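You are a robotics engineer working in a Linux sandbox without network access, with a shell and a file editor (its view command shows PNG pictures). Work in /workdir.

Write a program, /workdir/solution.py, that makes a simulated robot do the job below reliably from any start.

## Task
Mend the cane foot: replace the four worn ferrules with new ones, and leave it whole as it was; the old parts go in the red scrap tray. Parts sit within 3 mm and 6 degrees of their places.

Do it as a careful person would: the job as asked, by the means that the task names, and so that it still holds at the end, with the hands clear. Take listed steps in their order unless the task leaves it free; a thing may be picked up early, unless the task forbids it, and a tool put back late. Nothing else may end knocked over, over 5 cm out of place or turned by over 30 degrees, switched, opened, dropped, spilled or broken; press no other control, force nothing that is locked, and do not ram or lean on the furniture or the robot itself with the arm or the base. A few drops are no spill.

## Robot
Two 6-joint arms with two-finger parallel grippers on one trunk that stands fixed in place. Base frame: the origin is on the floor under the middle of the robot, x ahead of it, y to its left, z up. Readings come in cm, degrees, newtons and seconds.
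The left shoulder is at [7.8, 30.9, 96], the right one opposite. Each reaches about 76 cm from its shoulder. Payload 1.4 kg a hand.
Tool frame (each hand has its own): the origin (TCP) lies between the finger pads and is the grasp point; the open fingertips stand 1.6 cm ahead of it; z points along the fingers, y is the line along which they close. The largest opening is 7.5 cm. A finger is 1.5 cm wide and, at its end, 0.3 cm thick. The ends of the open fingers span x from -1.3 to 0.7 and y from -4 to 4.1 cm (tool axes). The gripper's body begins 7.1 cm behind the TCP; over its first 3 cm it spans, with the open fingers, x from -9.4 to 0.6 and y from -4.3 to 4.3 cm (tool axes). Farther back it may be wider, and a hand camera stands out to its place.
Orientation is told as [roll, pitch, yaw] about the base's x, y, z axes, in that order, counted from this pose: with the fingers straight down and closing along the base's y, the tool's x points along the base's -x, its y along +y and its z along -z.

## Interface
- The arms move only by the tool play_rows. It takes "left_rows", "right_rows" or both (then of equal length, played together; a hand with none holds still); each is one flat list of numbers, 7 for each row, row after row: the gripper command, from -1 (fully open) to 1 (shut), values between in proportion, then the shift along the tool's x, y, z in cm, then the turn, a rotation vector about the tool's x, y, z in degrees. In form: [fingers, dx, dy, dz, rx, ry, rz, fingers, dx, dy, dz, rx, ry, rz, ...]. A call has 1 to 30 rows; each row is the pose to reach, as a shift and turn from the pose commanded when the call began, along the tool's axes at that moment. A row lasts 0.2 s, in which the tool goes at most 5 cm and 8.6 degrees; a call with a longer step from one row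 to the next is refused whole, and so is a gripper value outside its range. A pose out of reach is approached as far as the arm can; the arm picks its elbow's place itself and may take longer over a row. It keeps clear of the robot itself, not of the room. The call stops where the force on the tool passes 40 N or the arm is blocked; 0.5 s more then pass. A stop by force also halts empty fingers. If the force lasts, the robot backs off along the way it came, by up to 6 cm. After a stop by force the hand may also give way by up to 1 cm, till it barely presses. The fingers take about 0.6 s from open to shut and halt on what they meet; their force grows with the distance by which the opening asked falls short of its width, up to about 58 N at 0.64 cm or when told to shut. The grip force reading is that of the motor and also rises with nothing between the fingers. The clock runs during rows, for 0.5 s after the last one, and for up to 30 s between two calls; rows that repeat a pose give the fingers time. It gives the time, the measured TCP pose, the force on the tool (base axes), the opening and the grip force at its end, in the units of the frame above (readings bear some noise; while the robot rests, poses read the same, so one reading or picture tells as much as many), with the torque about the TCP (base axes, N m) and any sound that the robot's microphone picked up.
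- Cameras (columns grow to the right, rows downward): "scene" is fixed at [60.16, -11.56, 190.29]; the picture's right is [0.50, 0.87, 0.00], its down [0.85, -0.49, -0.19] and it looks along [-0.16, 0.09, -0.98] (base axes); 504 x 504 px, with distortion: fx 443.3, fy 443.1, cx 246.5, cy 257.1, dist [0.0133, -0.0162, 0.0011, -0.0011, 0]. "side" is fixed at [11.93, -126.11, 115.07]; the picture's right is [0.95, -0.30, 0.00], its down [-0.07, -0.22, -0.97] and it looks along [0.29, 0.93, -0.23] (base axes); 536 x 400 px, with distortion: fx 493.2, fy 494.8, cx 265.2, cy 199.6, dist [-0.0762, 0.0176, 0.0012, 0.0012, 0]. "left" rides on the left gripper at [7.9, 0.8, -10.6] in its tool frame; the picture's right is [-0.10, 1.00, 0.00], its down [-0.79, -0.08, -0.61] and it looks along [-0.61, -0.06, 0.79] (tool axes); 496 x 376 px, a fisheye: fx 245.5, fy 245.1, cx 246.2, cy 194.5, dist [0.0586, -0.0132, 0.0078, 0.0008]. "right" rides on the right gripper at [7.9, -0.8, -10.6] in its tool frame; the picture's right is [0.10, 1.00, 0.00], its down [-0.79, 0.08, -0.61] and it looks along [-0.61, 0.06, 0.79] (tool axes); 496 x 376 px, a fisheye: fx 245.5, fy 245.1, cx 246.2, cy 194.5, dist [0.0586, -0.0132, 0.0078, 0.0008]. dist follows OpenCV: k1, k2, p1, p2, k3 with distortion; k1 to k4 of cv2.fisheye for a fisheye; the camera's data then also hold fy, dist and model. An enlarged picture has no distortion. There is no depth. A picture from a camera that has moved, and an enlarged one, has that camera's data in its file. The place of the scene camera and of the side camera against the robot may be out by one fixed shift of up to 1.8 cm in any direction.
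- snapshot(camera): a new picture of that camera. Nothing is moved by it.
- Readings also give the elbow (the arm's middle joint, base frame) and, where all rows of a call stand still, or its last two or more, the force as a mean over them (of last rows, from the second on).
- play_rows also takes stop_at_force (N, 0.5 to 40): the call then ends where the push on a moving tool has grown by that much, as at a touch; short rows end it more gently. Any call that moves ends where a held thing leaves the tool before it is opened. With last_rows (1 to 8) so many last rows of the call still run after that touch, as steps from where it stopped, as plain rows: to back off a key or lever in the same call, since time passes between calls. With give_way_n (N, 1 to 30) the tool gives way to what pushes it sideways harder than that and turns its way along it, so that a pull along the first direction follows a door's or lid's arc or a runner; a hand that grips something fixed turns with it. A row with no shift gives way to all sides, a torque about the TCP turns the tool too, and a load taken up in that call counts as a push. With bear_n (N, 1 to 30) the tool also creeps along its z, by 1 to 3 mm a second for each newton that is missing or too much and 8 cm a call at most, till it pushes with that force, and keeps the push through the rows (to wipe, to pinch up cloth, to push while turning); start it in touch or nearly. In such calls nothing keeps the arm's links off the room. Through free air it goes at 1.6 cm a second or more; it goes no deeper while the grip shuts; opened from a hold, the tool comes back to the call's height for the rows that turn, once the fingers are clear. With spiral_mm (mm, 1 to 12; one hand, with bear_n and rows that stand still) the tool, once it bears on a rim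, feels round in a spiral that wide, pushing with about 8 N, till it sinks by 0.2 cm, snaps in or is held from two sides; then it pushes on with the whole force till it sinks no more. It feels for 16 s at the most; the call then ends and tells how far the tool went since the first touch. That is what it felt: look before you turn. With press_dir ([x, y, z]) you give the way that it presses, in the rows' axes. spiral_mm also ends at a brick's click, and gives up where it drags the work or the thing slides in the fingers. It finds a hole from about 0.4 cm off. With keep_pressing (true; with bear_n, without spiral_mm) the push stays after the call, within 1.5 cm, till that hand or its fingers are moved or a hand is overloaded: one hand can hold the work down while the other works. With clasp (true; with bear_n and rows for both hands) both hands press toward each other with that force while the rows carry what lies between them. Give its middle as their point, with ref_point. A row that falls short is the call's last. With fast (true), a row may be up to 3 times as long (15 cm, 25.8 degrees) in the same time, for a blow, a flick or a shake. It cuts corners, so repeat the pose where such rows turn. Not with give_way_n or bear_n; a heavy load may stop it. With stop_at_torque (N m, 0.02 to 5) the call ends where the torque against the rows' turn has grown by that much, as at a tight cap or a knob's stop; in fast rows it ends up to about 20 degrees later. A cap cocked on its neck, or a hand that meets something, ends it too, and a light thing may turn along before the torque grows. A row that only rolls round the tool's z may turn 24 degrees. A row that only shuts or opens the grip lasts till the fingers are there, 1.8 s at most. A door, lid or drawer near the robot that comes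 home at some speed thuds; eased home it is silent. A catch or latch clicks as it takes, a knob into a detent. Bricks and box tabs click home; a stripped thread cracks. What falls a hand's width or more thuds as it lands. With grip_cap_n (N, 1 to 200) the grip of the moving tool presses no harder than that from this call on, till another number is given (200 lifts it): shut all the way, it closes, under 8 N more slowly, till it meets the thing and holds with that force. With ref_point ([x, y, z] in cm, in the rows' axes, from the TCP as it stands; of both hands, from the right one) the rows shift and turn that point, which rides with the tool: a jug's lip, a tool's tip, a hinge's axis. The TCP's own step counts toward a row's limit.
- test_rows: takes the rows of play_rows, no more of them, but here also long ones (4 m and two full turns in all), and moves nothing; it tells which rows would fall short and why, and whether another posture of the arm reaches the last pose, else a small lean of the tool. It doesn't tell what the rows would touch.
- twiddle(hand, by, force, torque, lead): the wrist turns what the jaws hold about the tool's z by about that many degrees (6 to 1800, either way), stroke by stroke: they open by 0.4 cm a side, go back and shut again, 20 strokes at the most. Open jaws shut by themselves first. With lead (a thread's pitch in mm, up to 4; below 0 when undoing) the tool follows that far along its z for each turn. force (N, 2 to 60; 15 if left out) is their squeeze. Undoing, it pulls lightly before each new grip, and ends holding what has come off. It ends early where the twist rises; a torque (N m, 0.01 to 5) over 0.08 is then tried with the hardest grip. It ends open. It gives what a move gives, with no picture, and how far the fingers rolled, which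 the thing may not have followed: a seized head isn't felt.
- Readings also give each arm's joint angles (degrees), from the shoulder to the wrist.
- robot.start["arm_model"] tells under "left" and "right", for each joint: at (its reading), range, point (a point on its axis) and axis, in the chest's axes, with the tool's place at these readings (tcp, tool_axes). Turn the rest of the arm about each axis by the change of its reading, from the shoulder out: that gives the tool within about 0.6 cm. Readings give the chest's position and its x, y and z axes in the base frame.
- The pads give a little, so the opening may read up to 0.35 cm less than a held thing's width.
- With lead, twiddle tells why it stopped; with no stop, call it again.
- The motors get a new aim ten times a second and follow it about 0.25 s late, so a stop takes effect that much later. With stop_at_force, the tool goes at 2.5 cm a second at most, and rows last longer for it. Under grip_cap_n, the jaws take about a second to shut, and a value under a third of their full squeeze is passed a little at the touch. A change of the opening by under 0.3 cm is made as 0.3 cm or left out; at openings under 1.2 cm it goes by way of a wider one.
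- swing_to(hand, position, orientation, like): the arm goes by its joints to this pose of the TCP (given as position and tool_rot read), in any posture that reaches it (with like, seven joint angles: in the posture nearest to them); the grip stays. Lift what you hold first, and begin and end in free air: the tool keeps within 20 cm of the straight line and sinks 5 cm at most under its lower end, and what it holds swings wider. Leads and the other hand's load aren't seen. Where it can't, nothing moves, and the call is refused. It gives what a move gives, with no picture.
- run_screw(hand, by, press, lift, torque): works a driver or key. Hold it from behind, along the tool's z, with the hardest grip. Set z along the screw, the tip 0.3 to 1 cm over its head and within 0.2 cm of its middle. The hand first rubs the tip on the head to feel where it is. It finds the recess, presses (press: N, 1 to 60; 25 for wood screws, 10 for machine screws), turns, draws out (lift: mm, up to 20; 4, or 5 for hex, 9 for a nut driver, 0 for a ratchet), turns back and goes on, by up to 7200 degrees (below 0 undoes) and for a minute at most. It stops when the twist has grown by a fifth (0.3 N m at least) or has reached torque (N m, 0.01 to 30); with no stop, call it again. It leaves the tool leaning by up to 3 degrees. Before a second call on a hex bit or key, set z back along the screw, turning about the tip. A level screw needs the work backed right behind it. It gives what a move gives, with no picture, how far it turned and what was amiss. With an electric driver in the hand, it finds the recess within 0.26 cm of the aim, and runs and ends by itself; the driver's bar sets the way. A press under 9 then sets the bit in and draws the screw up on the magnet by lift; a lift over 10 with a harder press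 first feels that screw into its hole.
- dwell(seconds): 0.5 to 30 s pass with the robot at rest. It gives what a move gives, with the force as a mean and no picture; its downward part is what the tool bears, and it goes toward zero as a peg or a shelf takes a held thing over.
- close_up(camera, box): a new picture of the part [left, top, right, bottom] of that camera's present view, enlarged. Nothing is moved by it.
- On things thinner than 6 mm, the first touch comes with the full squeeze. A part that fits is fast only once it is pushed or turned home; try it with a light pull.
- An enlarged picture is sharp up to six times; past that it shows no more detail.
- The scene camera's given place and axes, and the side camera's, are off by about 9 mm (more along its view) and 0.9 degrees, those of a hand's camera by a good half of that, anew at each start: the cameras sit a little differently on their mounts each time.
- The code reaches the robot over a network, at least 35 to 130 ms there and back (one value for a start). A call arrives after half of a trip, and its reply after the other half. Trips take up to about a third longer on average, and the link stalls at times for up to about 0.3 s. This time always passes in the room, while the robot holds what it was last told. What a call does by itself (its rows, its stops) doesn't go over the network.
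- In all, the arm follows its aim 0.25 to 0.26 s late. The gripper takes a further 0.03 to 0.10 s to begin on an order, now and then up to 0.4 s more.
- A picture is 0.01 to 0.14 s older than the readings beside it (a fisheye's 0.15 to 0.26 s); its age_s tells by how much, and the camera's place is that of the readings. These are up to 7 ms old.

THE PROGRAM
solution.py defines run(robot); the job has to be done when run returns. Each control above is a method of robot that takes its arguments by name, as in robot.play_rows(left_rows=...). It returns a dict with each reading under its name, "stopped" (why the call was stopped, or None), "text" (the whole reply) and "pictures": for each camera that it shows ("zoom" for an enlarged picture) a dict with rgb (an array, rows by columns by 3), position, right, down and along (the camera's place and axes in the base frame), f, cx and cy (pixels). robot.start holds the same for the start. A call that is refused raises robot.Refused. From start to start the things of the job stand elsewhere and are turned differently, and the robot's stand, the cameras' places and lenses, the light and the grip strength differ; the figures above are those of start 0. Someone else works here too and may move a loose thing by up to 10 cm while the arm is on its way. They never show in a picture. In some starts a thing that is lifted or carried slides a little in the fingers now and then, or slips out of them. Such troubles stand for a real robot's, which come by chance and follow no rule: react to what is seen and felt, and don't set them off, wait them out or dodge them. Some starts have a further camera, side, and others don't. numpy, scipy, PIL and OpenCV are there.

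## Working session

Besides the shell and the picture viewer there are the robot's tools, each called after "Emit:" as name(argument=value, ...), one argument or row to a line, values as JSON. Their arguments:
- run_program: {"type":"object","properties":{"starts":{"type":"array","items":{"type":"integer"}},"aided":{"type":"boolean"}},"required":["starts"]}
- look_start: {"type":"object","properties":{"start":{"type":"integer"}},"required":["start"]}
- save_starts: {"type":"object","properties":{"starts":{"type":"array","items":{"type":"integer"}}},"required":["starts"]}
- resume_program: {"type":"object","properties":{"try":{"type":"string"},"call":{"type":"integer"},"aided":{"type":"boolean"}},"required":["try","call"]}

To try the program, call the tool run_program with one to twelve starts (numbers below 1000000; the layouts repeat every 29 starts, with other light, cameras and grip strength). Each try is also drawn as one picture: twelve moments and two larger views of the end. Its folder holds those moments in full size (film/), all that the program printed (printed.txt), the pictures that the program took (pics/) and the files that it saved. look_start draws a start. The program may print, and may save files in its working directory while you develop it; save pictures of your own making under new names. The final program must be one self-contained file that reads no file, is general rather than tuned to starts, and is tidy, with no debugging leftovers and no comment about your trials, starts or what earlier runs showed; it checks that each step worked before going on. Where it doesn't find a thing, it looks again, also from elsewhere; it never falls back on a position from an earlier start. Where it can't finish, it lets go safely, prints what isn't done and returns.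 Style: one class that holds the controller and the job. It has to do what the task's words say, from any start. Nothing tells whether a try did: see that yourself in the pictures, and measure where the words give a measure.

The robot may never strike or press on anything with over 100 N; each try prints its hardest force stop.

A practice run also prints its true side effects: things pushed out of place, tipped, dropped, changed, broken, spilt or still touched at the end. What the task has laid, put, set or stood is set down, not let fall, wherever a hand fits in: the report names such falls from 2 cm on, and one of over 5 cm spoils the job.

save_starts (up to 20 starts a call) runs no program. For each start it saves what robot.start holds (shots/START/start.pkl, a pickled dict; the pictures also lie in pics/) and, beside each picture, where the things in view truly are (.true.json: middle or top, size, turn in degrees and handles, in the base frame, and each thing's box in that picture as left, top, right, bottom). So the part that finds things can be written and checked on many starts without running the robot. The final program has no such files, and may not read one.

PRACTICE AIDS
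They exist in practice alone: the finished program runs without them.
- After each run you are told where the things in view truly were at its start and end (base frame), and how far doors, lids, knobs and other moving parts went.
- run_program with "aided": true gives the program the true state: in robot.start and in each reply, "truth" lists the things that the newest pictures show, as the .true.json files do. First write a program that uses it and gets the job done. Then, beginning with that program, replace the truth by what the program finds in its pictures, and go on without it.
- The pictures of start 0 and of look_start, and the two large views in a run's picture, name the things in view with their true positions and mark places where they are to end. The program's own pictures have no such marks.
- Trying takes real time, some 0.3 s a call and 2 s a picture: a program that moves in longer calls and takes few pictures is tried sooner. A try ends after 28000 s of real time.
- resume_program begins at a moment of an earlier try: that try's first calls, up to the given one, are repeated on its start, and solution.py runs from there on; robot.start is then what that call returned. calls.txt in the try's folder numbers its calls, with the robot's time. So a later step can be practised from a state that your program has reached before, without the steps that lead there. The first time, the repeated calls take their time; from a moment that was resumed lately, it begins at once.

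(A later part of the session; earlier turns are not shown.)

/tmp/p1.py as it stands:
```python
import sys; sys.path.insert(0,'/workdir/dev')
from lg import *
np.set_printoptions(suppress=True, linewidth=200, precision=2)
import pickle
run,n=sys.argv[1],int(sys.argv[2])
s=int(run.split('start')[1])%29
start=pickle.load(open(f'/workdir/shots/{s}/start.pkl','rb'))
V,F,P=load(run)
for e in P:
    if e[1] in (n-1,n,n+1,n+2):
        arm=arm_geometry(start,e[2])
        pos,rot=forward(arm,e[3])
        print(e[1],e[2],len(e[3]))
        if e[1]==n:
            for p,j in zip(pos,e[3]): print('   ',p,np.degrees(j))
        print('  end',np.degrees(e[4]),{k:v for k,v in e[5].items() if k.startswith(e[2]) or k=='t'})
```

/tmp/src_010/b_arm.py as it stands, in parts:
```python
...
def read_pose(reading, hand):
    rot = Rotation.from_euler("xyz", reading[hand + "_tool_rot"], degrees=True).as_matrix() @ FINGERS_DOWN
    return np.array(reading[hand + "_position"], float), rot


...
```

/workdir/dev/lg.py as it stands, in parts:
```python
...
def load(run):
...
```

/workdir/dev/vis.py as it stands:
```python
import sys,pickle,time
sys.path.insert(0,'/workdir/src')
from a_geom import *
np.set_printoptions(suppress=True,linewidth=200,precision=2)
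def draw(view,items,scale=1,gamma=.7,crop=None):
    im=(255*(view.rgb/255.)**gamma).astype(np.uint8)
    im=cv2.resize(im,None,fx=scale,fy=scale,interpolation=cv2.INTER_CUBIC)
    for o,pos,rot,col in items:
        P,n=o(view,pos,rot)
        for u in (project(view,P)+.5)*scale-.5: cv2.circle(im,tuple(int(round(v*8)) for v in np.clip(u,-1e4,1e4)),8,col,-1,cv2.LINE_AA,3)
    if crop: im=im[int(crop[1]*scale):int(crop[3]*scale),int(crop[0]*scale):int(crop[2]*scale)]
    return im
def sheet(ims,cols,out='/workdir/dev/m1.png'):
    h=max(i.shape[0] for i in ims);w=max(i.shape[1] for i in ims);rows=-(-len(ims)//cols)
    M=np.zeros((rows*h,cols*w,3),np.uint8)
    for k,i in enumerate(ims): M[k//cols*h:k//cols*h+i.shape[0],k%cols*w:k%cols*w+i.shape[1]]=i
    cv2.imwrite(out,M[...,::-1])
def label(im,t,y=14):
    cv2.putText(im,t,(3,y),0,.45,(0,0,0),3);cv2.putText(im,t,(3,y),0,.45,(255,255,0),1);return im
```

```bash
cd /workdir; head -3 runs/016_start1/printed.txt; grep -n "" runs/014_start12/printed.txt | sed -n '/survey #55/,/fetch #144/p' | cut -c1-260 | awk 'NR<60 || /loose \[|Trouble|fetch|->/'
```

```text
F (0.2, 0) k 2 tool 49 along 1.22 | [-0.08 -0.18  2.8 ] t2 w3.04 | [ 0.01 -0.22  2.  ] t4 w3.04 | [ 0.05 -0.13  0.7 ] t5 w3.1 F [-7.7, -0.9, 1.4] t 185.4
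E (0.2, 0) k 2 tool 51 along 1.08 | [ 0.04  0.09  2.7 ] t1 w3.1 | [ 0.13  0.05  1.8 ] t1 w3.1 | [ 0.   0.   0.4] t1 w3.1 F [4.2, 1.7, -0.8] t 197.8
A (0.2, 0) k 2 tool 50 along 1.09 | [ 0.13  0.05  2.7 ] t1 w3.1 | [ 0.13  0.05  1.9 ] t1 w3.1 | [ 0.13  0.05  1.5 ] t4 w3.1 F [4.6, 1.8, 0.0] t 209.0
68:survey #55 t88
69:    56 t92 r at [ 21.26 -45.22 102.62] t 19 az -45 miss [-0.06  0.11  0.07] F [3.2, -1.8, 1.9] w 4.25
70:      tray#57 namespace(pos=array([ 57.76, -40.14,  73.76]), yaw=np.float64(2.7380853737428192), share=0.8512241054613936)
71:      loose#58 0.92 at [47.32  4.24 75.06] d [ 0.32 -0.09 -0.2 ] axis [-0.99 -0.03  0.14]
72:      loose#59 0.95 at [46.56 24.08 75.24] d [-0.1  -0.25 -0.01] axis [ 0.    0.01 -1.  ]
73:      loose#60 0.93 at [64.25  3.18 74.85] d [ 0.25 -0.15 -0.41] axis [-0.04  0.99  0.14]
74:      loose#61 0.96 at [44.9  44.89 75.24] d [-0.76 -1.44 -0.02] axis [0.5  0.85 0.13]
75:      loose#62 0.94 at [ 61.93 -44.42  75.06] d [ 0.26 -0.42 -0.2 ] axis [-0.02 -0.01  1.  ]
76:      loose#63 0.91 at [ 62.28 -37.83  74.94] d [-0.39  0.17 -0.32] axis [-0.01 -0.01  1.  ]
77:      loose#64 0.95 at [ 56.57 -42.1   75.  ] d [-0.43  0.23 -0.26] axis [-0.01 -0.01  1.  ]
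78:   loose [([47.3, 4.2, 75.2], 'new'), ([46.5, 23.8, 75.8], 'new'), ([64.1, 3.1, 75.2], 'new'), ([44.9, 44.9, 75.2], 'new'), ([61.7, -44.3, 75.8], 'worn'), ([62.0, -37.8, 75.8], 'worn'), ([56.4, -42.0, 75.8], 'worn'), ([51.0, -39.4, 76.4], 'worn')] tray [ 57
79:fetch #64 t92 [47.29  4.19 75.22] [ 42.56 -31.82  84.16]
80:plan_pick #64 t92 [47.29  4.19 75.22] [ 42.56 -31.82  84.16]
81:   -> right hold [-1.11  0.    1.23] [ 0.87 -0.   -0.5 ] cpu 4.1
82:    65 t107 r at [45.57  4.16 80.79] t 22 az 2 miss [-0.24  0.02 -0.15] F [0.4, -0.8, 2.2] w 7.5
83:      loose#66 0.84 at [47.55  4.17 75.3 ] d [ 0.26 -0.02  0.08] axis [-0.99 -0.05  0.15]
84:    67 t110 r at [45.94  4.4  76.14] t 22 az 3 miss [-0.13  0.31  0.1 ] F [-1.8, 0.2, 2.2] w 4.8
85:    68 t111 r at [46.03  4.24 76.01] t 22 az 3 miss [-0.04  0.15 -0.03] F [2.8, 3.0, 0.3] w 4.8 touch
86:    70 t115 r at [45.82  4.14 80.59] t 21 az 3 miss [-0.21 -0.11 -0.41] F [-2.1, -1.4, -3.3] w 2.95
87:lay_down #70 t115 [ 42.56 -31.82  84.16]
88:      STOP 72 stopped in row 9 (right hand): the held thing left the tool; the commanded pose is now the measured one ['heard: thud, thud']
89:Trouble: the right arm was stopped in row 9 (right hand): the held thing left the tool; the commanded pose is now the measured one
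90:recover #72 t120
91:survey #74 t124
92:    75 t127 r at [ 21.35 -45.35 102.73] t 19 az -45 miss [ 0.03 -0.02  0.18] F [3.4, -1.7, 3.5] w 4.98
93:      tray#76 namespace(pos=array([ 57.69, -40.13,  73.76]), yaw=np.float64(2.7365919689362332), share=0.8520599250936329)
94:      loose#77 0.96 at [44.9  44.91 75.22] d [-0.43 -1.09 -0.04] axis [0.5  0.85 0.14]
95:      loose#78 0.94 at [64.25  3.18 74.86] d [ 0.25 -0.15 -0.4 ] axis [-0.04  0.99  0.14]
96:      loose#79 0.95 at [46.55 24.04 75.33] d [-0.12 -0.3   0.07] axis [ 0.    0.01 -1.  ]
97:      loose#80 0.94 at [ 61.92 -44.43  75.07] d [-0.41  0.24 -0.19] axis [-0.02 -0.01  1.  ]
98:      loose#81 0.91 at [ 62.26 -37.82  75.  ] d [-0.41  0.18 -0.25] axis [-0.02 -0.01  1.  ]
99:      loose#82 0.95 at [ 56.56 -42.09  75.06] d [-0.44 -0.09 -0.2 ] axis [-0.01 -0.01  1.  ]
100:      loose#83 0.61 at [42.47 52.2  75.94] d [0.13 1.2  0.69] axis [0.02 0.83 0.55]
101:      loose#84 0.97 at [ 51.82 -39.66  75.1 ] d [ 0.82  0.01 -0.16] axis [-0.01 -0.01  1.  ]
102:      loose#85 0.33 at [ 32.01 -18.21  75.17] d [-0.99 -0.55 -0.09] axis [-0.9  -0.42  0.13]
103:      loose#86 0.44 at [37.1  15.6  75.49] d [-0.23  0.93  0.23] axis [-0.17  0.98  0.14]
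104:      loose#87 0.37 at [73.48 14.44 75.33] d [ 0.81 -0.56  0.07] axis [ 0.22 -0.97  0.13]
105:      loose#88 0.44 at [37.16 15.85 74.91] d [-0.51 -1.15 -0.35] axis [-0.17  0.98  0.13]
106:    89 t139 l at [ 24.66  40.61 102.46] t 18 az 30 miss [-0.1  -0.21 -0.1 ] F [0.0, 0.6, 0.8] w 7.5
107:    90 t143 r at [ 22.42 -15.95 102.13] t 17 az 41 miss [-0.17  0.13 -0.42] F [1.4, -0.8, 3.5] w 4.98
108:      loose#92 0.56 at [42.51 52.25 75.97] d [0.17 1.25 0.71] axis [0.04 0.86 0.5 ]
109:      loose#93 0.36 at [ 32.15 -18.06  75.15] d [-0.85 -0.39 -0.11] axis [-0.9  -0.42 -0.12]
110:      loose#94 0.44 at [37.11 15.6  75.46] d [-0.22  0.93  0.2 ] axis [-0.18  0.97  0.14]
111:      loose#95 0.39 at [74.02 15.69 75.84] d [1.36 0.69 0.58] axis [0.93 0.33 0.15]
112:      loose#96 0.45 at [37.16 15.85 74.9 ] d [-0.51 -1.15 -0.36] axis [-0.17  0.98  0.14]
113:    97 t149 l at [ 21.5   45.59 102.5 ] t 17 az 45 miss [ 0.18  0.28 -0.06] F [-0.8, -2.5, -3.3] w 7.5
114:    98 t152 r at [ 24.26 -41.11 102.79] t 19 az -32 miss [-0.5  -0.27  0.24] F [-0.1, 1.5, -4.0] w 4.98
115:      loose#100 0.58 at [42.49 52.28 75.94] d [0.16 1.28 0.68] axis [0.03 0.86 0.5 ]
116:      loose#101 0.36 at [ 34.34 -16.93  75.38] d [1.01 0.4  0.12] axis [0.83 0.54 0.13]
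117:      loose#102 0.42 at [37.16 15.58 75.51] d [-0.17  0.92  0.25] axis [-0.24  0.96  0.14]
118:      loose#103 0.38 at [74.05 15.69 75.84] d [1.38 0.69 0.58] axis [0.93 0.34 0.14]
119:      loose#104 0.45 at [37.16 15.87 74.87] d [-0.51 -1.13 -0.39] axis [-0.17  0.98  0.13]
120:    105 t161 l at [ 33.26   6.75 100.69] t 6 az -39 miss [-0.32 -0.1   0.93] F [-6.7, 5.2, -5.0] w 7.5
121:      loose#107 0.94 at [46.63 21.63 75.45] d [1.3  0.97 0.19] axis [ 0.03 -0.04 -1.  ]
122:   loose [([44.9, 44.9, 75.2], 'new'), ([64.1, 3.1, 75.2], 'new'), ([46.5, 23.8, 75.8], 'new'), ([61.7, -44.3, 75.8], 'worn'), ([62.0, -37.8, 75.8], 'worn'), ([56.4, -42.0, 75.8], 'worn'), ([51.7, -39.6, 75.8], 'worn'), ([46.4, 21.5, 75.8], 'new')] tray [ 
123:fetch #107 t161 [64.12  3.06 75.23] [ 42.56 -31.82  84.16]
124:plan_pick #107 t161 [64.12  3.06 75.23] [ 42.56 -31.82  84.16]
125:   -> left hold [-0.2  0.   0.9] [-0.08  0.99 -0.11] cpu 1.5
126:    108 t166 l at [63.48  2.87 81.67] t 45 az 1 miss [ 0.13 -0.17  0.94] F [-9.5, 5.4, 0.4] w 7.5
128:Trouble: a ferrule is not where it was seen
165:   loose [([44.9, 44.9, 75.2], 'new'), ([64.1, 3.1, 75.2], 'new'), ([46.5, 23.8, 75.8], 'new'), ([62.0, -37.8, 75.8], 'worn'), ([61.7, -44.3, 75.8], 'worn'), ([56.4, -42.0, 75.8], 'worn'), ([51.7, -39.6, 75.8], 'worn'), ([46.4, 21.5, 75.8], 'new')] tray [ 
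166:fetch #144 t210 [46.43 21.54 75.83] [ 42.56 -31.82  84.16]
```

View /workdir/runs/014_start12/film.png

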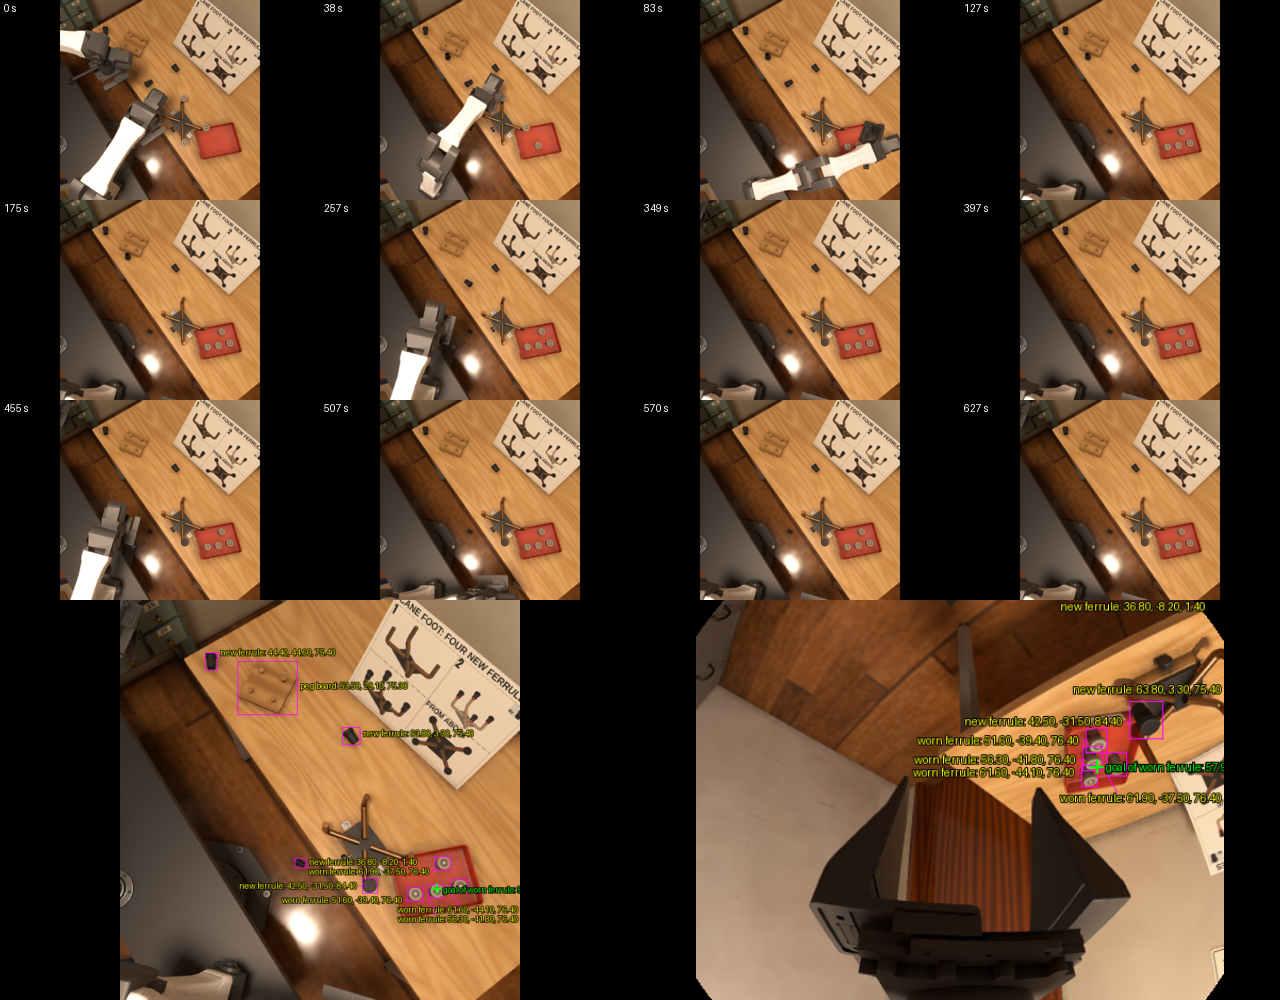

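```bash
cd /workdir; python /tmp/p1.py 014_start12 72 | head -36 | cut -c1-330; grep -n "" runs/014_start12/printed.txt | sed -n '/fetch #107/,$p' | grep -E "loose \[|Trouble|fetch|->|loose#(109|221|259|146)| l at .* t (4|5)" | cut -c1-330; python dev/lg.py 4 360 014_start12 109 146 221 259
```

```text
72 right 26
    [45.92  4.03 84.3 ] [ 41.44  36.17 -43.34 -64.81 -11.96  36.14]
    [45.27  3.46 87.41] [ 41.44  39.78 -42.85 -68.91 -11.96  36.14]
    [44.47  2.75 90.45] [ 41.44  43.38 -42.37 -73.   -11.96  36.14]
    [43.72  2.09 92.82] [ 41.44  46.26 -41.98 -76.26 -11.96  36.14]
    [43.31  1.72 93.99] [ 41.44  47.7  -41.78 -77.89 -11.96  36.14]
    [43.86 -0.71 93.17] [ 38.74  48.   -43.82 -78.22 -10.71  31.44]
    [45.31 -4.37 93.03] [ 34.02  48.52 -44.89 -78.79  -8.53  23.23]
    [46.54 -8.12 92.9 ] [ 29.24  49.06 -45.98 -79.36  -6.32  14.92]
    [ 47.52 -11.94  92.79] [ 24.39  49.6  -47.09 -79.94  -4.07   6.47]
    [ 48.25 -15.81  92.69] [ 19.45  50.15 -48.21 -80.54  -1.79  -2.13]
    [ 48.73 -19.72  92.59] [ 14.41  50.71 -49.36 -81.14   0.54 -10.9 ]
    [ 48.95 -23.66  92.48] [  9.26  51.28 -50.54 -81.76   2.93 -19.87]
    [ 48.9  -27.6   92.36] [  3.97  51.87 -51.74 -82.4    5.37 -29.06]
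    [ 48.58 -31.53  92.22] [ -1.46  52.48 -52.98 -83.05   7.89 -38.52]
    [ 47.98 -35.42  92.08] [ -7.07  53.1  -54.25 -83.73  10.48 -48.28]
    [ 47.09 -39.26  91.93] [-12.88  53.75 -55.58 -84.42  13.17 -58.39]
    [ 45.91 -43.02  91.78] [-18.91  54.42 -56.95 -85.15  15.96 -68.89]
    [ 44.42 -46.67  91.66] [-25.19  55.12 -58.38 -85.9   18.86 -79.81]
    [ 43.02 -49.49  91.6 ] [-30.41  55.7  -59.57 -86.53  21.28 -88.89]
    [ 42.24 -50.87  91.59] [-33.09  56.   -60.18 -86.85  22.52 -93.55]
    [ 42.92 -51.31  89.26] [-33.09  52.75 -60.27 -84.13  22.52 -93.55]
    [ 43.9  -51.95  85.75] [-33.09  48.06 -60.51 -79.48  22.52 -93.55]
    [ 44.71 -52.48  82.18] [-33.09  43.43 -60.78 -74.58  22.52 -93.55]
    [ 45.18 -52.78  79.27] [-33.09  39.73 -61.   -70.65  22.52 -93.55]
    [ 45.36 -52.9   77.8 ] [-33.09  37.88 -61.11 -68.69  22.52 -93.55]
    [ 45.36 -52.9   77.8 ] [-33.09  37.88 -61.11 -68.69  22.52 -93.55]
  end [ 27.61  48.03 -46.87 -78.37  -6.35  13.29] {'t': 120.0, 'right_position': [47.17, -9.42, 91.73], 'right_tool_rot': [-3.2, -13.9, 14.0], 'right_force': [-4.3, -2.2, -1.6], 'right_wrist_torque': [0.03, 0.0, -0.03], 'right_gripper_width': 0.0, 'right_finger_force': 0.4, 'right_joint angles': [27.6, 42.0, 0.0, 60.7, 64.6, 96.
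73 right 8
  end [ 27.65  48.07 -46.94 -78.24  -6.39  13.33] {'t': 122.2, 'right_position': [47.18, -9.38, 91.73], 'right_tool_rot': [-3.2, -14.0, 14.0], 'right_force': [5.2, 1.3, 0.8], 'right_mean force': [4.31, 2.03, 1.61], 'right_wrist_torque': [-0.03, 0.03, -0.01], 'right_gripper_width': 0.0, 'right_finger_force': 0.8, 'right_joint ang
74 right 2
  end [ 27.66  48.03 -46.87 -78.27  -6.39  13.33] {'t': 123.6, 'right_position': [47.19, -9.37, 91.73], 'right_tool_rot': [-3.2, -14.0, 14.0], 'right_force': [-4.1, -2.3, -1.8], 'right_mean force': [-3.18, -1.89, -1.44], 'right_wrist_torque': [0.01, -0.05, 0.02], 'right_gripper_width': 4.98, 'right_finger_force': 0.1, 'right_joi
123:fetch #107 t161 [64.12  3.06 75.23] [ 42.56 -31.82  84.16]
125:   -> left hold [-0.2  0.   0.9] [-0.08  0.99 -0.11] cpu 1.5
126:    108 t166 l at [63.48  2.87 81.67] t 45 az 1 miss [ 0.13 -0.17  0.94] F [-9.5, 5.4, 0.4] w 7.5
127:      loose#109 0.54 at [64.27  2.73 76.38] d [ 0.14 -0.33  1.14] axis [-0.07  0.99  0.11]
128:Trouble: a ferrule is not where it was seen
130:    110 t169 l at [63.6  2.9 86. ] t 45 az 1 miss [0.12 0.03 0.33] F [-6.4, 2.6, -1.9] w 7.5 touch
165:   loose [([44.9, 44.9, 75.2], 'new'), ([64.1, 3.1, 75.2], 'new'), ([46.5, 23.8, 75.8], 'new'), ([62.0, -37.8, 75.8], 'worn'), ([61.7, -44.3, 75.8], 'worn'), ([56.4, -42.0, 75.8], 'worn'), ([51.7, -39.6, 75.8], 'worn'), ([46.4, 21.5, 75.8], 'new')] tray [ 57.64 -40.13  73.76] board [53.33 29.   73.76]
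166:fetch #144 t210 [46.43 21.54 75.83] [ 42.56 -31.82  84.16]
168:   -> left hold [-0.43  0.    1.03] [-0.57 -0.    0.82] cpu 1.4
170:      loose#146 0.90 at [45.75 23.3  75.31] d [-0.68  1.75 -0.53] axis [ 0.02 -0.02 -1.  ]
175:    151 t230 l at [45.91  4.2  79.28] t 45 az -79 miss [0.09 0.19 0.2 ] F [-0.1, -0.6, 2.5] w 2.58
176:    152 t232 l at [45.84  3.98 76.89] t 46 az -80 miss [ 0.02 -0.03  1.01] F [-3.9, 3.3, 7.5] w 2.58 touch
177:    154 t235 l at [45.78  4.23 81.9 ] t 46 az -80 miss [-0.12  0.26 -0.4 ] F [-1.0, -0.6, -4.4] w 4.19
209:    186 t274 l at [33.43  6.74 99.63] t 5 az -40 miss [-0.15 -0.11 -0.13] F [-6.7, 6.0, -5.7] w 4.19
212:   loose [([47.1, 4.4, 75.2], 'new'), ([44.9, 44.9, 75.2], 'new'), ([64.1, 3.1, 75.2], 'new'), ([61.7, -44.3, 75.8], 'worn'), ([56.4, -42.0, 75.8], 'worn'), ([62.0, -37.8, 75.8], 'worn'), ([51.7, -39.6, 75.8], 'worn'), ([47.4, 2.2, 75.3], 'new'), ([65.5, 0.5, 75.2], 'new')] tray [ 57.63 -40.13  73.76] board [53.33 29.   73.7
213:fetch #189 t274 [47.44  2.23 75.29] [ 42.56 -31.82  84.16]
215:   -> right hold [0.66 0.   1.3 ] [-0.82 -0.   -0.57] cpu 3.0
220:   -> right hold [0.6  0.   1.37] [-0.77 -0.   -0.64] cpu 4.3
250:fetch #219 t333 [47.07  4.44 75.24] [ 42.67 -14.82  84.16]
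252:   -> right hold [0.6  0.   1.37] [-0.77 -0.   -0.64] cpu 4.2
254:      loose#221 -0.01 at [46.02  4.41 75.15] d [-1.04 -0.03 -0.09] axis [-0.2   0.97  0.14]
255:Trouble: a ferrule is not where it was seen
291:   loose [([44.9, 44.9, 75.2], 'new'), ([64.1, 3.1, 75.2], 'new'), ([61.7, -44.3, 75.8], 'worn'), ([62.0, -37.8, 75.8], 'worn'), ([56.4, -42.0, 75.8], 'worn'), ([51.7, -39.6, 75.8], 'worn'), ([65.6, 0.5, 75.2], 'new')] tray [ 57.71 -40.06  73.76] board [53.33 29.   73.76]
292:fetch #257 t383 [65.59  0.5  75.22] [ 42.67 -14.82  84.16]
294:   -> left hold [-0.2  0.   0.9] [ 0.2   0.9  -0.39] cpu 1.3
295:    258 t388 l at [64.75  1.23 80.8 ] t 46 az -20 miss [-0.1   0.45  0.1 ] F [-12.2, 5.5, 1.0] w 7.49
296:      loose#259 0.56 at [64.37  2.59 76.51] d [-1.22  2.09  1.29] axis [-0.07  0.99  0.11]
297:Trouble: a ferrule is not where it was seen
299:    260 t391 l at [64.95  1.23 84.24] t 46 az -20 miss [ 0.2  -0.   -0.56] F [-2.6, 1.0, -1.8] w 7.49 touch
338:   loose [([44.9, 44.9, 75.2], 'new'), ([64.1, 3.1, 75.2], 'new'), ([61.7, -44.3, 75.8], 'worn'), ([62.0, -37.8, 75.8], 'worn'), ([56.4, -42.0, 75.8], 'worn'), ([51.7, -39.6, 75.8], 'worn'), ([68.2, -49.2, 75.5], 'worn'), ([66.6, 1.8, 75.2], 'new')] tray [ 57.73 -40.16  73.76] board [53.33 29.   73.76]
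339:fetch #301 t434 [ 68.22 -49.19  75.52]
341:Trouble: no way to pick up a ferrule
381:   loose [([44.9, 44.9, 75.2], 'new'), ([64.1, 3.1, 75.2], 'new'), ([61.7, -44.3, 75.8], 'worn'), ([62.0, -37.8, 75.8], 'worn'), ([56.4, -42.0, 75.8], 'worn'), ([51.7, -39.6, 75.8], 'worn'), ([68.1, -49.3, 75.6], 'worn'), ([66.7, 1.8, 75.2], 'new')] tray [ 57.73 -40.16  73.76] board [53.33 29.   73.76]
382:fetch #342 t477 [ 68.12 -49.28  75.55]
384:Trouble: no way to pick up a ferrule
424:   loose [([44.9, 44.9, 75.2], 'new'), ([64.1, 3.1, 75.2], 'new'), ([61.7, -44.3, 75.8], 'worn'), ([62.0, -37.8, 75.8], 'worn'), ([56.4, -42.0, 75.8], 'worn'), ([51.7, -39.6, 75.8], 'worn'), ([67.7, -49.3, 75.9], 'worn'), ([66.7, 1.8, 75.2], 'new')] tray [ 57.61 -40.12  73.76] board [53.33 28.67 73.76]
425:fetch #383 t520 [ 67.7  -49.34  75.89]
427:Trouble: no way to pick up a ferrule
467:   loose [([64.1, 3.1, 75.2], 'new'), ([44.9, 44.9, 75.2], 'new'), ([61.7, -44.3, 75.8], 'worn'), ([62.0, -37.8, 75.8], 'worn'), ([56.4, -42.0, 75.8], 'worn'), ([51.7, -39.6, 75.8], 'worn'), ([67.7, -49.2, 75.9], 'worn'), ([66.7, 1.8, 75.3], 'new')] tray [ 57.66 -40.14  73.76] board [53.33 29.   73.76]
468:fetch #424 t564 [ 67.72 -49.24  75.88]
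470:Trouble: no way to pick up a ferrule
511:   loose [([44.9, 44.9, 75.2], 'new'), ([64.1, 3.1, 75.2], 'new'), ([62.0, -37.8, 75.8], 'worn'), ([61.7, -44.3, 75.8], 'worn'), ([56.4, -42.0, 75.8], 'worn'), ([51.7, -39.6, 75.8], 'worn'), ([67.7, -49.3, 75.9], 'worn'), ([66.8, 1.8, 75.2], 'new')] tray [ 57.68 -40.09  73.76] board [53.33 29.   73.76]
512:fetch #465 t609 [ 67.69 -49.34  75.88]
514:Trouble: no way to pick up a ferrule
```

View /workdir/dev/m1.png

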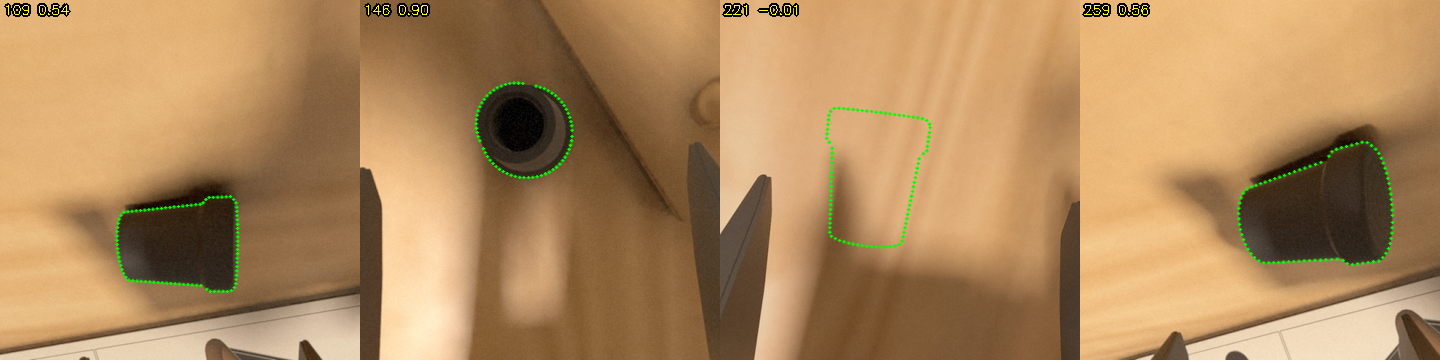

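```bash
cd /workdir; grep -nE "left the tool|thud|slipped" runs/0{07,08,09,10,14}_*/printed.txt | grep -v Trouble | cut -c1-200; grep -n -B12 -A22 "STOP 155" runs/014_start18/printed.txt | cut -c1-220
```

```text
runs/010_start16/printed.txt:168:      STOP 123 stopped in row 6 (left hand): the held thing left the tool; the commanded pose is now the measured one []
runs/010_start16/printed.txt:284:      STOP 198 stopped in row 4 (right hand): the held thing left the tool; the commanded pose is now the measured one []
runs/010_start16/printed.txt:288:      HEARD 199 None ['heard: thud, thud, thud, thud']
runs/014_start12/printed.txt:88:      STOP 72 stopped in row 9 (right hand): the held thing left the tool; the commanded pose is now the measured one ['heard: thud, thud']
runs/014_start18/printed.txt:195:      STOP 155 stopped in row 4 (left hand): the held thing left the tool; the commanded pose is now the measured one []
runs/014_start9/printed.txt:461:      STOP 315 stopped in row 2 (right hand): the held thing left the tool; the commanded pose is now the measured one []
183-    144 t262 r at [ 42.37 -15.02  85.57] t 9 az 23 miss [0.39 0.1  0.68] F [-3.7, -2.1, -2.7] w 3.06 touch
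184-    146 t265 r at [ 42.   -15.24  90.35] t 8 az 23 miss [-0.18 -0.11 -0.22] F [0.9, 0.0, -3.1] w 4.96
185-fetch #146 t265 [62.14 32.97 75.14] [ 54.35 -31.88  84.09]
186-plan_pick #146 t265 [62.14 32.97 75.14] [ 54.35 -31.88  84.09]
187-   -> left hold [-0.2  0.   0.9] [-0.01  0.99 -0.14] cpu 1.7
188-    147 t270 r at [ 21.42 -45.08 102.91] t 18 az -46 miss [0.09 0.24 0.35] F [3.7, -1.1, 3.1] w 4.96
189-    148 t274 l at [61.72 33.08 80.85] t 29 az -29 miss [ 0.13 -0.19  0.03] F [-12.0, -2.5, 0.6] w 7.47
190-      loose#149 0.62 at [62.29 33.12 75.68] d [0.15 0.15 0.54] axis [0.5  0.86 0.12]
191-    150 t276 l at [61.91 33.46 76.57] t 30 az -33 miss [ 0.13 -0.    0.2 ] F [-9.8, -1.8, 1.5] w 5.57
192-    152 t280 l at [61.58 33.34 80.81] t 29 az -34 miss [-0.39 -0.1  -0.62] F [0.6, -1.0, -3.6] w 3.97
193-lay_down #152 t280 [ 54.35 -31.88  84.09]
194-    153 t286 l at [46.32  7.14 79.06] t 7 az 70 miss [0.1  0.1  0.04] F [0.7, 0.8, 2.1] w 3.98
195:      STOP 155 stopped in row 4 (left hand): the held thing left the tool; the commanded pose is now the measured one []
196-    155 t288 l at [46.37  7.15 76.14] t 7 az 70 miss [0.15 0.11 0.32] F [-1.7, -0.9, 0.8] w 3.6 touch
197-    157 t291 l at [46.19  7.38 82.04] t 7 az 70 miss [-0.2   0.22 -0.08] F [-0.9, 0.5, -2.5] w 5.0
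198-fetch #157 t291 [46.33  7.33 75.16] [ 54.35 -31.88  84.09]
199-plan_pick #157 t291 [46.33  7.33 75.16] [ 54.35 -31.88  84.09]
200-   -> right hold [0.6  0.   1.37] [-0.77 -0.   -0.64] cpu 4.4
201-    158 t299 l at [ 21.45  45.34 103.07] t 19 az 45 miss [0.13 0.03 0.51] F [2.6, 1.6, 3.1] w 5.0
202-    159 t306 r at [46.21  7.39 80.8 ] t -32 az 160 miss [ 1.04 -0.37 -0.2 ] F [-4.2, -4.9, 1.1] w 7.46
203-      loose#160 0.86 at [47.14  6.74 75.39] d [ 0.8  -0.59  0.23] axis [-0.93  0.32  0.17]
204-    161 t308 r at [46.48  6.28 76.15] t -31 az 160 miss [ 0.49 -0.86 -0.12] F [-2.0, -2.8, 2.9] w 4.76
205-    162 t310 r at [46.32  6.59 76.22] t -31 az 160 miss [ 0.33 -0.55 -0.05] F [2.6, 5.0, -0.4] w 4.76 touch
206-    164 t313 r at [46.22  6.28 80.21] t -30 az 160 miss [-0.07 -0.35 -0.97] F [0.4, -0.1, -3.6] w 2.99
207-put_on #164 t313 [ 54.35 -31.88  84.09]
208-    166 t321 r at [ 53.73 -31.26  91.88] t 50 az -29 miss [ 0.3  -0.02  0.48] F [-5.4, -0.3, -1.0] w 2.99
209-      fit#167 ferrule 0.93 at [ 54.51 -31.71  91.03] d [ 0.16 -0.09  0.43] axis [0.04 0.06 1.  ]
210-      fit#167 rod 0.86 at [ 54.84 -32.19  84.3 ] d [ 0.84 -0.61 -0.45] axis [0.07 0.03 1.  ]
211-    168 t324 r at [ 54.56 -31.49  88.27] t 50 az -30 miss [0.35 0.25 0.54] F [0.4, 1.3, 3.5] w 2.99
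212-      fit#169 ferrule 0.91 at [ 55.33 -31.94  87.38] d [-0.02  0.02  0.01] axis [0.03 0.01 1.  ]
213-      fit#169 rod 0.85 at [ 54.87 -31.96  84.32] d [0.03 0.23 0.02] axis [0.08 0.04 1.  ]
214-    170 t326 r at [ 54.56 -31.35  87.95] t 48 az -30 miss [0.17 0.13 0.2 ] F [0.3, 2.0, 2.1] w 2.99
215-      fit#171 ferrule 0.91 at [ 55.3  -31.8   87.08] d [ 0.01 -0.   -0.  ] axis [0.07 0.03 1.  ]
216-      fit#171 rod 0.84 at [ 54.86 -31.95  84.41] d [-0.01  0.01  0.09] axis [0.08 0.04 1.  ]
217-    172 t329 r at [ 54.35 -31.46  87.84] t 48 az -30 miss [-0.02 -0.   -0.  ] F [0.7, 2.1, 3.1] w 2.99
```

```bash
cd /workdir; sed -n '160,182p;272,300p' runs/010_start16/printed.txt | cut -c1-200; sed -n '452,464p' runs/014_start9/printed.txt | cut -c1-200; cat > dev/sl.py <<'E'
# true pose of held ferrules in the tool frame (approx), to find slides
from lg import *
np.set_printoptions(suppress=True,linewidth=220,precision=1,sign=' ')
for run in sys.argv[1:]:
    V,F,P=load(run);prev={}
    for e in P:
        r=e[5];h=e[2];w=r[h+'_gripper_width']
        if 'truth' not in r: continue
        p,R=read_pose(r,h)
        ts=[t for t in r['truth'] if 'ferrule' in t['name'] and np.linalg.norm(np.array(t['centre'])-p)<4]
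        if ts and r[h+'_finger_force']>1.5 and w>1:
            t=min(ts,key=lambda t:np.linalg.norm(np.array(t['centre'])-p));q=(np.array(t['centre'])-p)@R
            if h in prev and np.linalg.norm(q-prev[h][0])>.9: print(run,e[1],h,t['name'],'rows',len(e[3]),'from',prev[h][0],prev[h][1],'to',q,p,'w',prev[h][2],w,'world',R@(q-prev[h][0]))
            prev[h]=(q,p,w)
        else: prev.pop(h,None)
E
python dev/sl.py $(ls runs | grep -E "^(008|010|014)")
```

```text
fetch #117 t196 [51.29 13.45 75.62] [42.8  -9.23 84.51]
plan_pick #117 t196 [51.29 13.45 75.62] [42.8  -9.23 84.51]
   -> left hold [-1.47  0.    1.29] [ 0.91 -0.   -0.42] cpu 2.4
    118 t205 l at [49.33 12.75 81.37] t 15 az 5 miss [-0.21 -0.53 -0.11] F [-7.8, 4.0, 1.8] w 7.47
      loose#119 0.79 at [51.5  12.44 75.43] d [ 0.21 -1.01 -0.19] axis [-0.98 -0.09  0.15]
    120 t208 l at [49.73 12.4  76.28] t 16 az 6 miss [0.   0.12 0.03] F [0.6, -0.1, 1.9] w 4.77
    122 t212 l at [49.41 12.55 80.64] t 16 az 6 miss [-0.08  0.04 -0.33] F [0.4, 1.1, -3.2] w 2.94
lay_down #122 t212 [42.8  -9.23 84.51]
      STOP 123 stopped in row 6 (left hand): the held thing left the tool; the commanded pose is now the measured one []
Trouble: the left arm was stopped: stopped in row 6 (left hand): the held thing left the tool; the commanded pose is now the measured one
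recover #123 t215
    126 t220 l at [44.78  8.8  82.84] t 16 az -20 miss [ 0.12 -0.06 -0.15] F [0.4, 0.6, -3.2] w 5.0 touch
survey #126 t220
    127 t224 l at [ 21.42  45.39 102.57] t 19 az 45 miss [0.11 0.07 0.01] F [3.2, 0.1, 2.4] w 5.0
      tray#128 namespace(pos=array([ 60.94, -32.36,  74.11]), yaw=np.float64(0.21245434441590288), share=0.8135283363802559)
      leg new
      leg bare
      leg bare
      leg bare
      loose#130 0.95 at [48.85 31.99 76.29] d [-0.15 -0.35  0.68] axis [ 0.4  -0.9   0.16]
      loose#131 0.94 at [41.23 19.   75.72] d [ 0.23 -0.33  0.11] axis [-0.84  0.5   0.19]
      loose#132 0.92 at [45.96  9.74 75.71] d [ 0.29 -0.26  0.1 ] axis [-0.93  0.32  0.17]
      loose#133 0.96 at [ 61.09 -34.06  75.6 ] d [-0.24 -0.06 -0.01] axis [ 0.01 -0.01  1.  ]
      fit#195 ferrule 0.54 at [ 54.76 -26.59  87.56] d [-0.87 -0.42 -0.56] axis [-0.03 -0.05  1.  ]
      fit#195 ferrule 0.51 at [ 54.78 -26.59  87.5 ] d [ 1.23  0.5  -0.01] axis [0.1  0.02 0.99]
      fit#195 ferrule 0.09 at [ 55.61 -26.09  87.91] d [-0.76 -0.32 -1.05] axis [-0.56 -0.29  0.78]
      fit#195 ferrule 0.34 at [ 52.91 -27.18  88.43] d [0.44 0.3  0.61] axis [0.65 0.19 0.73]
      fit#195 rod 0.75 at [ 54.95 -26.44  85.33] d [0.04 0.02 0.  ] axis [-0.01 -0.01  1.  ]
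    196 t352 r at [ 52.89 -27.16  91.08] t 54 az 21 miss [-0.1  -0.06 -0.3 ] F [-0.1, -0.1, 3.5] w 2.66
      fit#197 ferrule 0.57 at [ 54.71 -26.56  87.72] d [-0.13 -0.06  0.09] axis [-0.07 -0.05  1.  ]
      fit#197 ferrule 0.56 at [ 54.72 -26.55  87.71] d [-1.07 -0.5  -0.56] axis [-0.09 -0.06  0.99]
      fit#197 ferrule 0.55 at [ 54.68 -26.57  87.74] d [0.96 0.4  0.36] axis [-0.04 -0.04  1.  ]
      fit#197 ferrule 0.13 at [ 56.08 -25.7   89.03] d [-0.37 -0.05 -0.21] axis [-0.51 -0.27  0.82]
      fit#197 ferrule 0.38 at [ 53.04 -27.07  88.3 ] d [0.47 0.33 0.75] axis [0.57 0.16 0.8 ]
      fit#197 rod 0.82 at [ 55.   -26.44  85.33] d [0.05 0.   0.  ] axis [ 0.   -0.01  1.  ]
      STOP 198 stopped in row 4 (right hand): the held thing left the tool; the commanded pose is now the measured one []
    198 t355 r at [ 53.17 -27.19  89.71] t 55 az 21 miss [ 0.28 -0.03 -0.07] F [-1.7, 0.4, 1.5] w 1.35 touch
Trouble: a ferrule has slipped out of the right hand
recover #198 t355
      HEARD 199 None ['heard: thud, thud, thud, thud']
    201 t360 r at [ 53.5  -27.07  94.8 ] t 56 az 21 miss [0.29 0.08 1.03] F [0.1, 0.5, -3.5] w 4.98 touch
survey #201 t360
    202 t363 r at [ 21.23 -45.17 103.22] t 19 az -45 miss [-0.08  0.15  0.66] F [-0.1, 1.0, -4.1] w 4.98
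      tray#203 namespace(pos=array([ 60.98, -32.36,  74.11]), yaw=np.float64(0.20212821271899095), share=0.8058608058608059)
      leg new
      leg new
      leg bare
      leg bare
      loose#205 0.95 at [48.86 32.   76.24] d [-0.47  0.    0.63] axis [ 0.4  -0.9   0.16]
      loose#206 0.97 at [ 61.09 -34.06  75.6 ] d [-0.24 -0.06 -0.01] axis [ 0.01 -0.01  1.  ]
      loose#206 0.97 at [ 54.98 -35.33  75.56] d [-0.36 -0.33 -0.04] axis [ 0.01 -0.01  1.  ]
      loose#206 0.95 at [ 68.61 -32.37  75.61] d [-0.73 -0.37  0.01] axis [ 0.01 -0.01  1.  ]
    307 t566 r at [ 42.57 -14.07  85.86] t 14 az 22 miss [0.65 0.26 0.82] F [-4.9, -2.6, -1.4] w 3.09 touch
    309 t568 r at [ 42.39 -14.15  90.63] t 14 az 22 miss [-0.19 -0.1  -0.24] F [-0.5, -0.6, -3.3] w 4.96
fetch #309 t568 [ 48.98 -48.57  75.58] [ 55.05 -31.5   84.48]
plan_pick #309 t568 [ 48.98 -48.57  75.58] [ 55.05 -31.5   84.48]
   -> right hold [0.6  0.   1.37] [-0.77 -0.   -0.64] cpu 5.2
    310 t580 r at [ 49.29 -50.    82.3 ] t -31 az -124 miss [ 1.   -0.42  0.85] F [-7.7, 7.4, 1.5] w 7.48
      loose#311 0.65 at [ 48.06 -48.8   75.57] d [-0.92 -0.23 -0.01] axis [-0.51 -0.85  0.12]
    312 t582 r at [ 48.71 -50.03  78.04] t -34 az -122 miss [ 1.3  -0.15  1.65] F [-7.4, 8.3, 5.3] w 4.79
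    313 t583 r at [ 48.48 -49.97  77.83] t -35 az -121 miss [ 1.07 -0.09  1.44] F [-0.5, 2.9, 6.3] w 4.79 touch
      STOP 315 stopped in row 2 (right hand): the held thing left the tool; the commanded pose is now the measured one []
Trouble: the right hand shut on 0.0 cm, which is no ferrule
recover #315 t588
    317 t590 r at [ 47.94 -49.09  82.24] t -39 az -122 miss [-0.44  0.4  -0.54] F [0.5, -0.2, -2.9] w 5.07 touchTraceback (most recent call last):
  File "/workdir/dev/sl.py", line 5, in <module>
    V,F,P=load(run);prev={}
          ~~~~^^^^^
  File "/workdir/dev/lg.py", line 7, in load
    L=pickle.load(open(f'/workdir/runs/{run}/log.pkl','rb'))
                  ~~~~^^^^^^^^^^^^^^^^^^^^^^^^^^^^^^^^^^^^^
FileNotFoundError: [Errno 2] No such file or directory: '/workdir/runs/008_start0/log.pkl'
```

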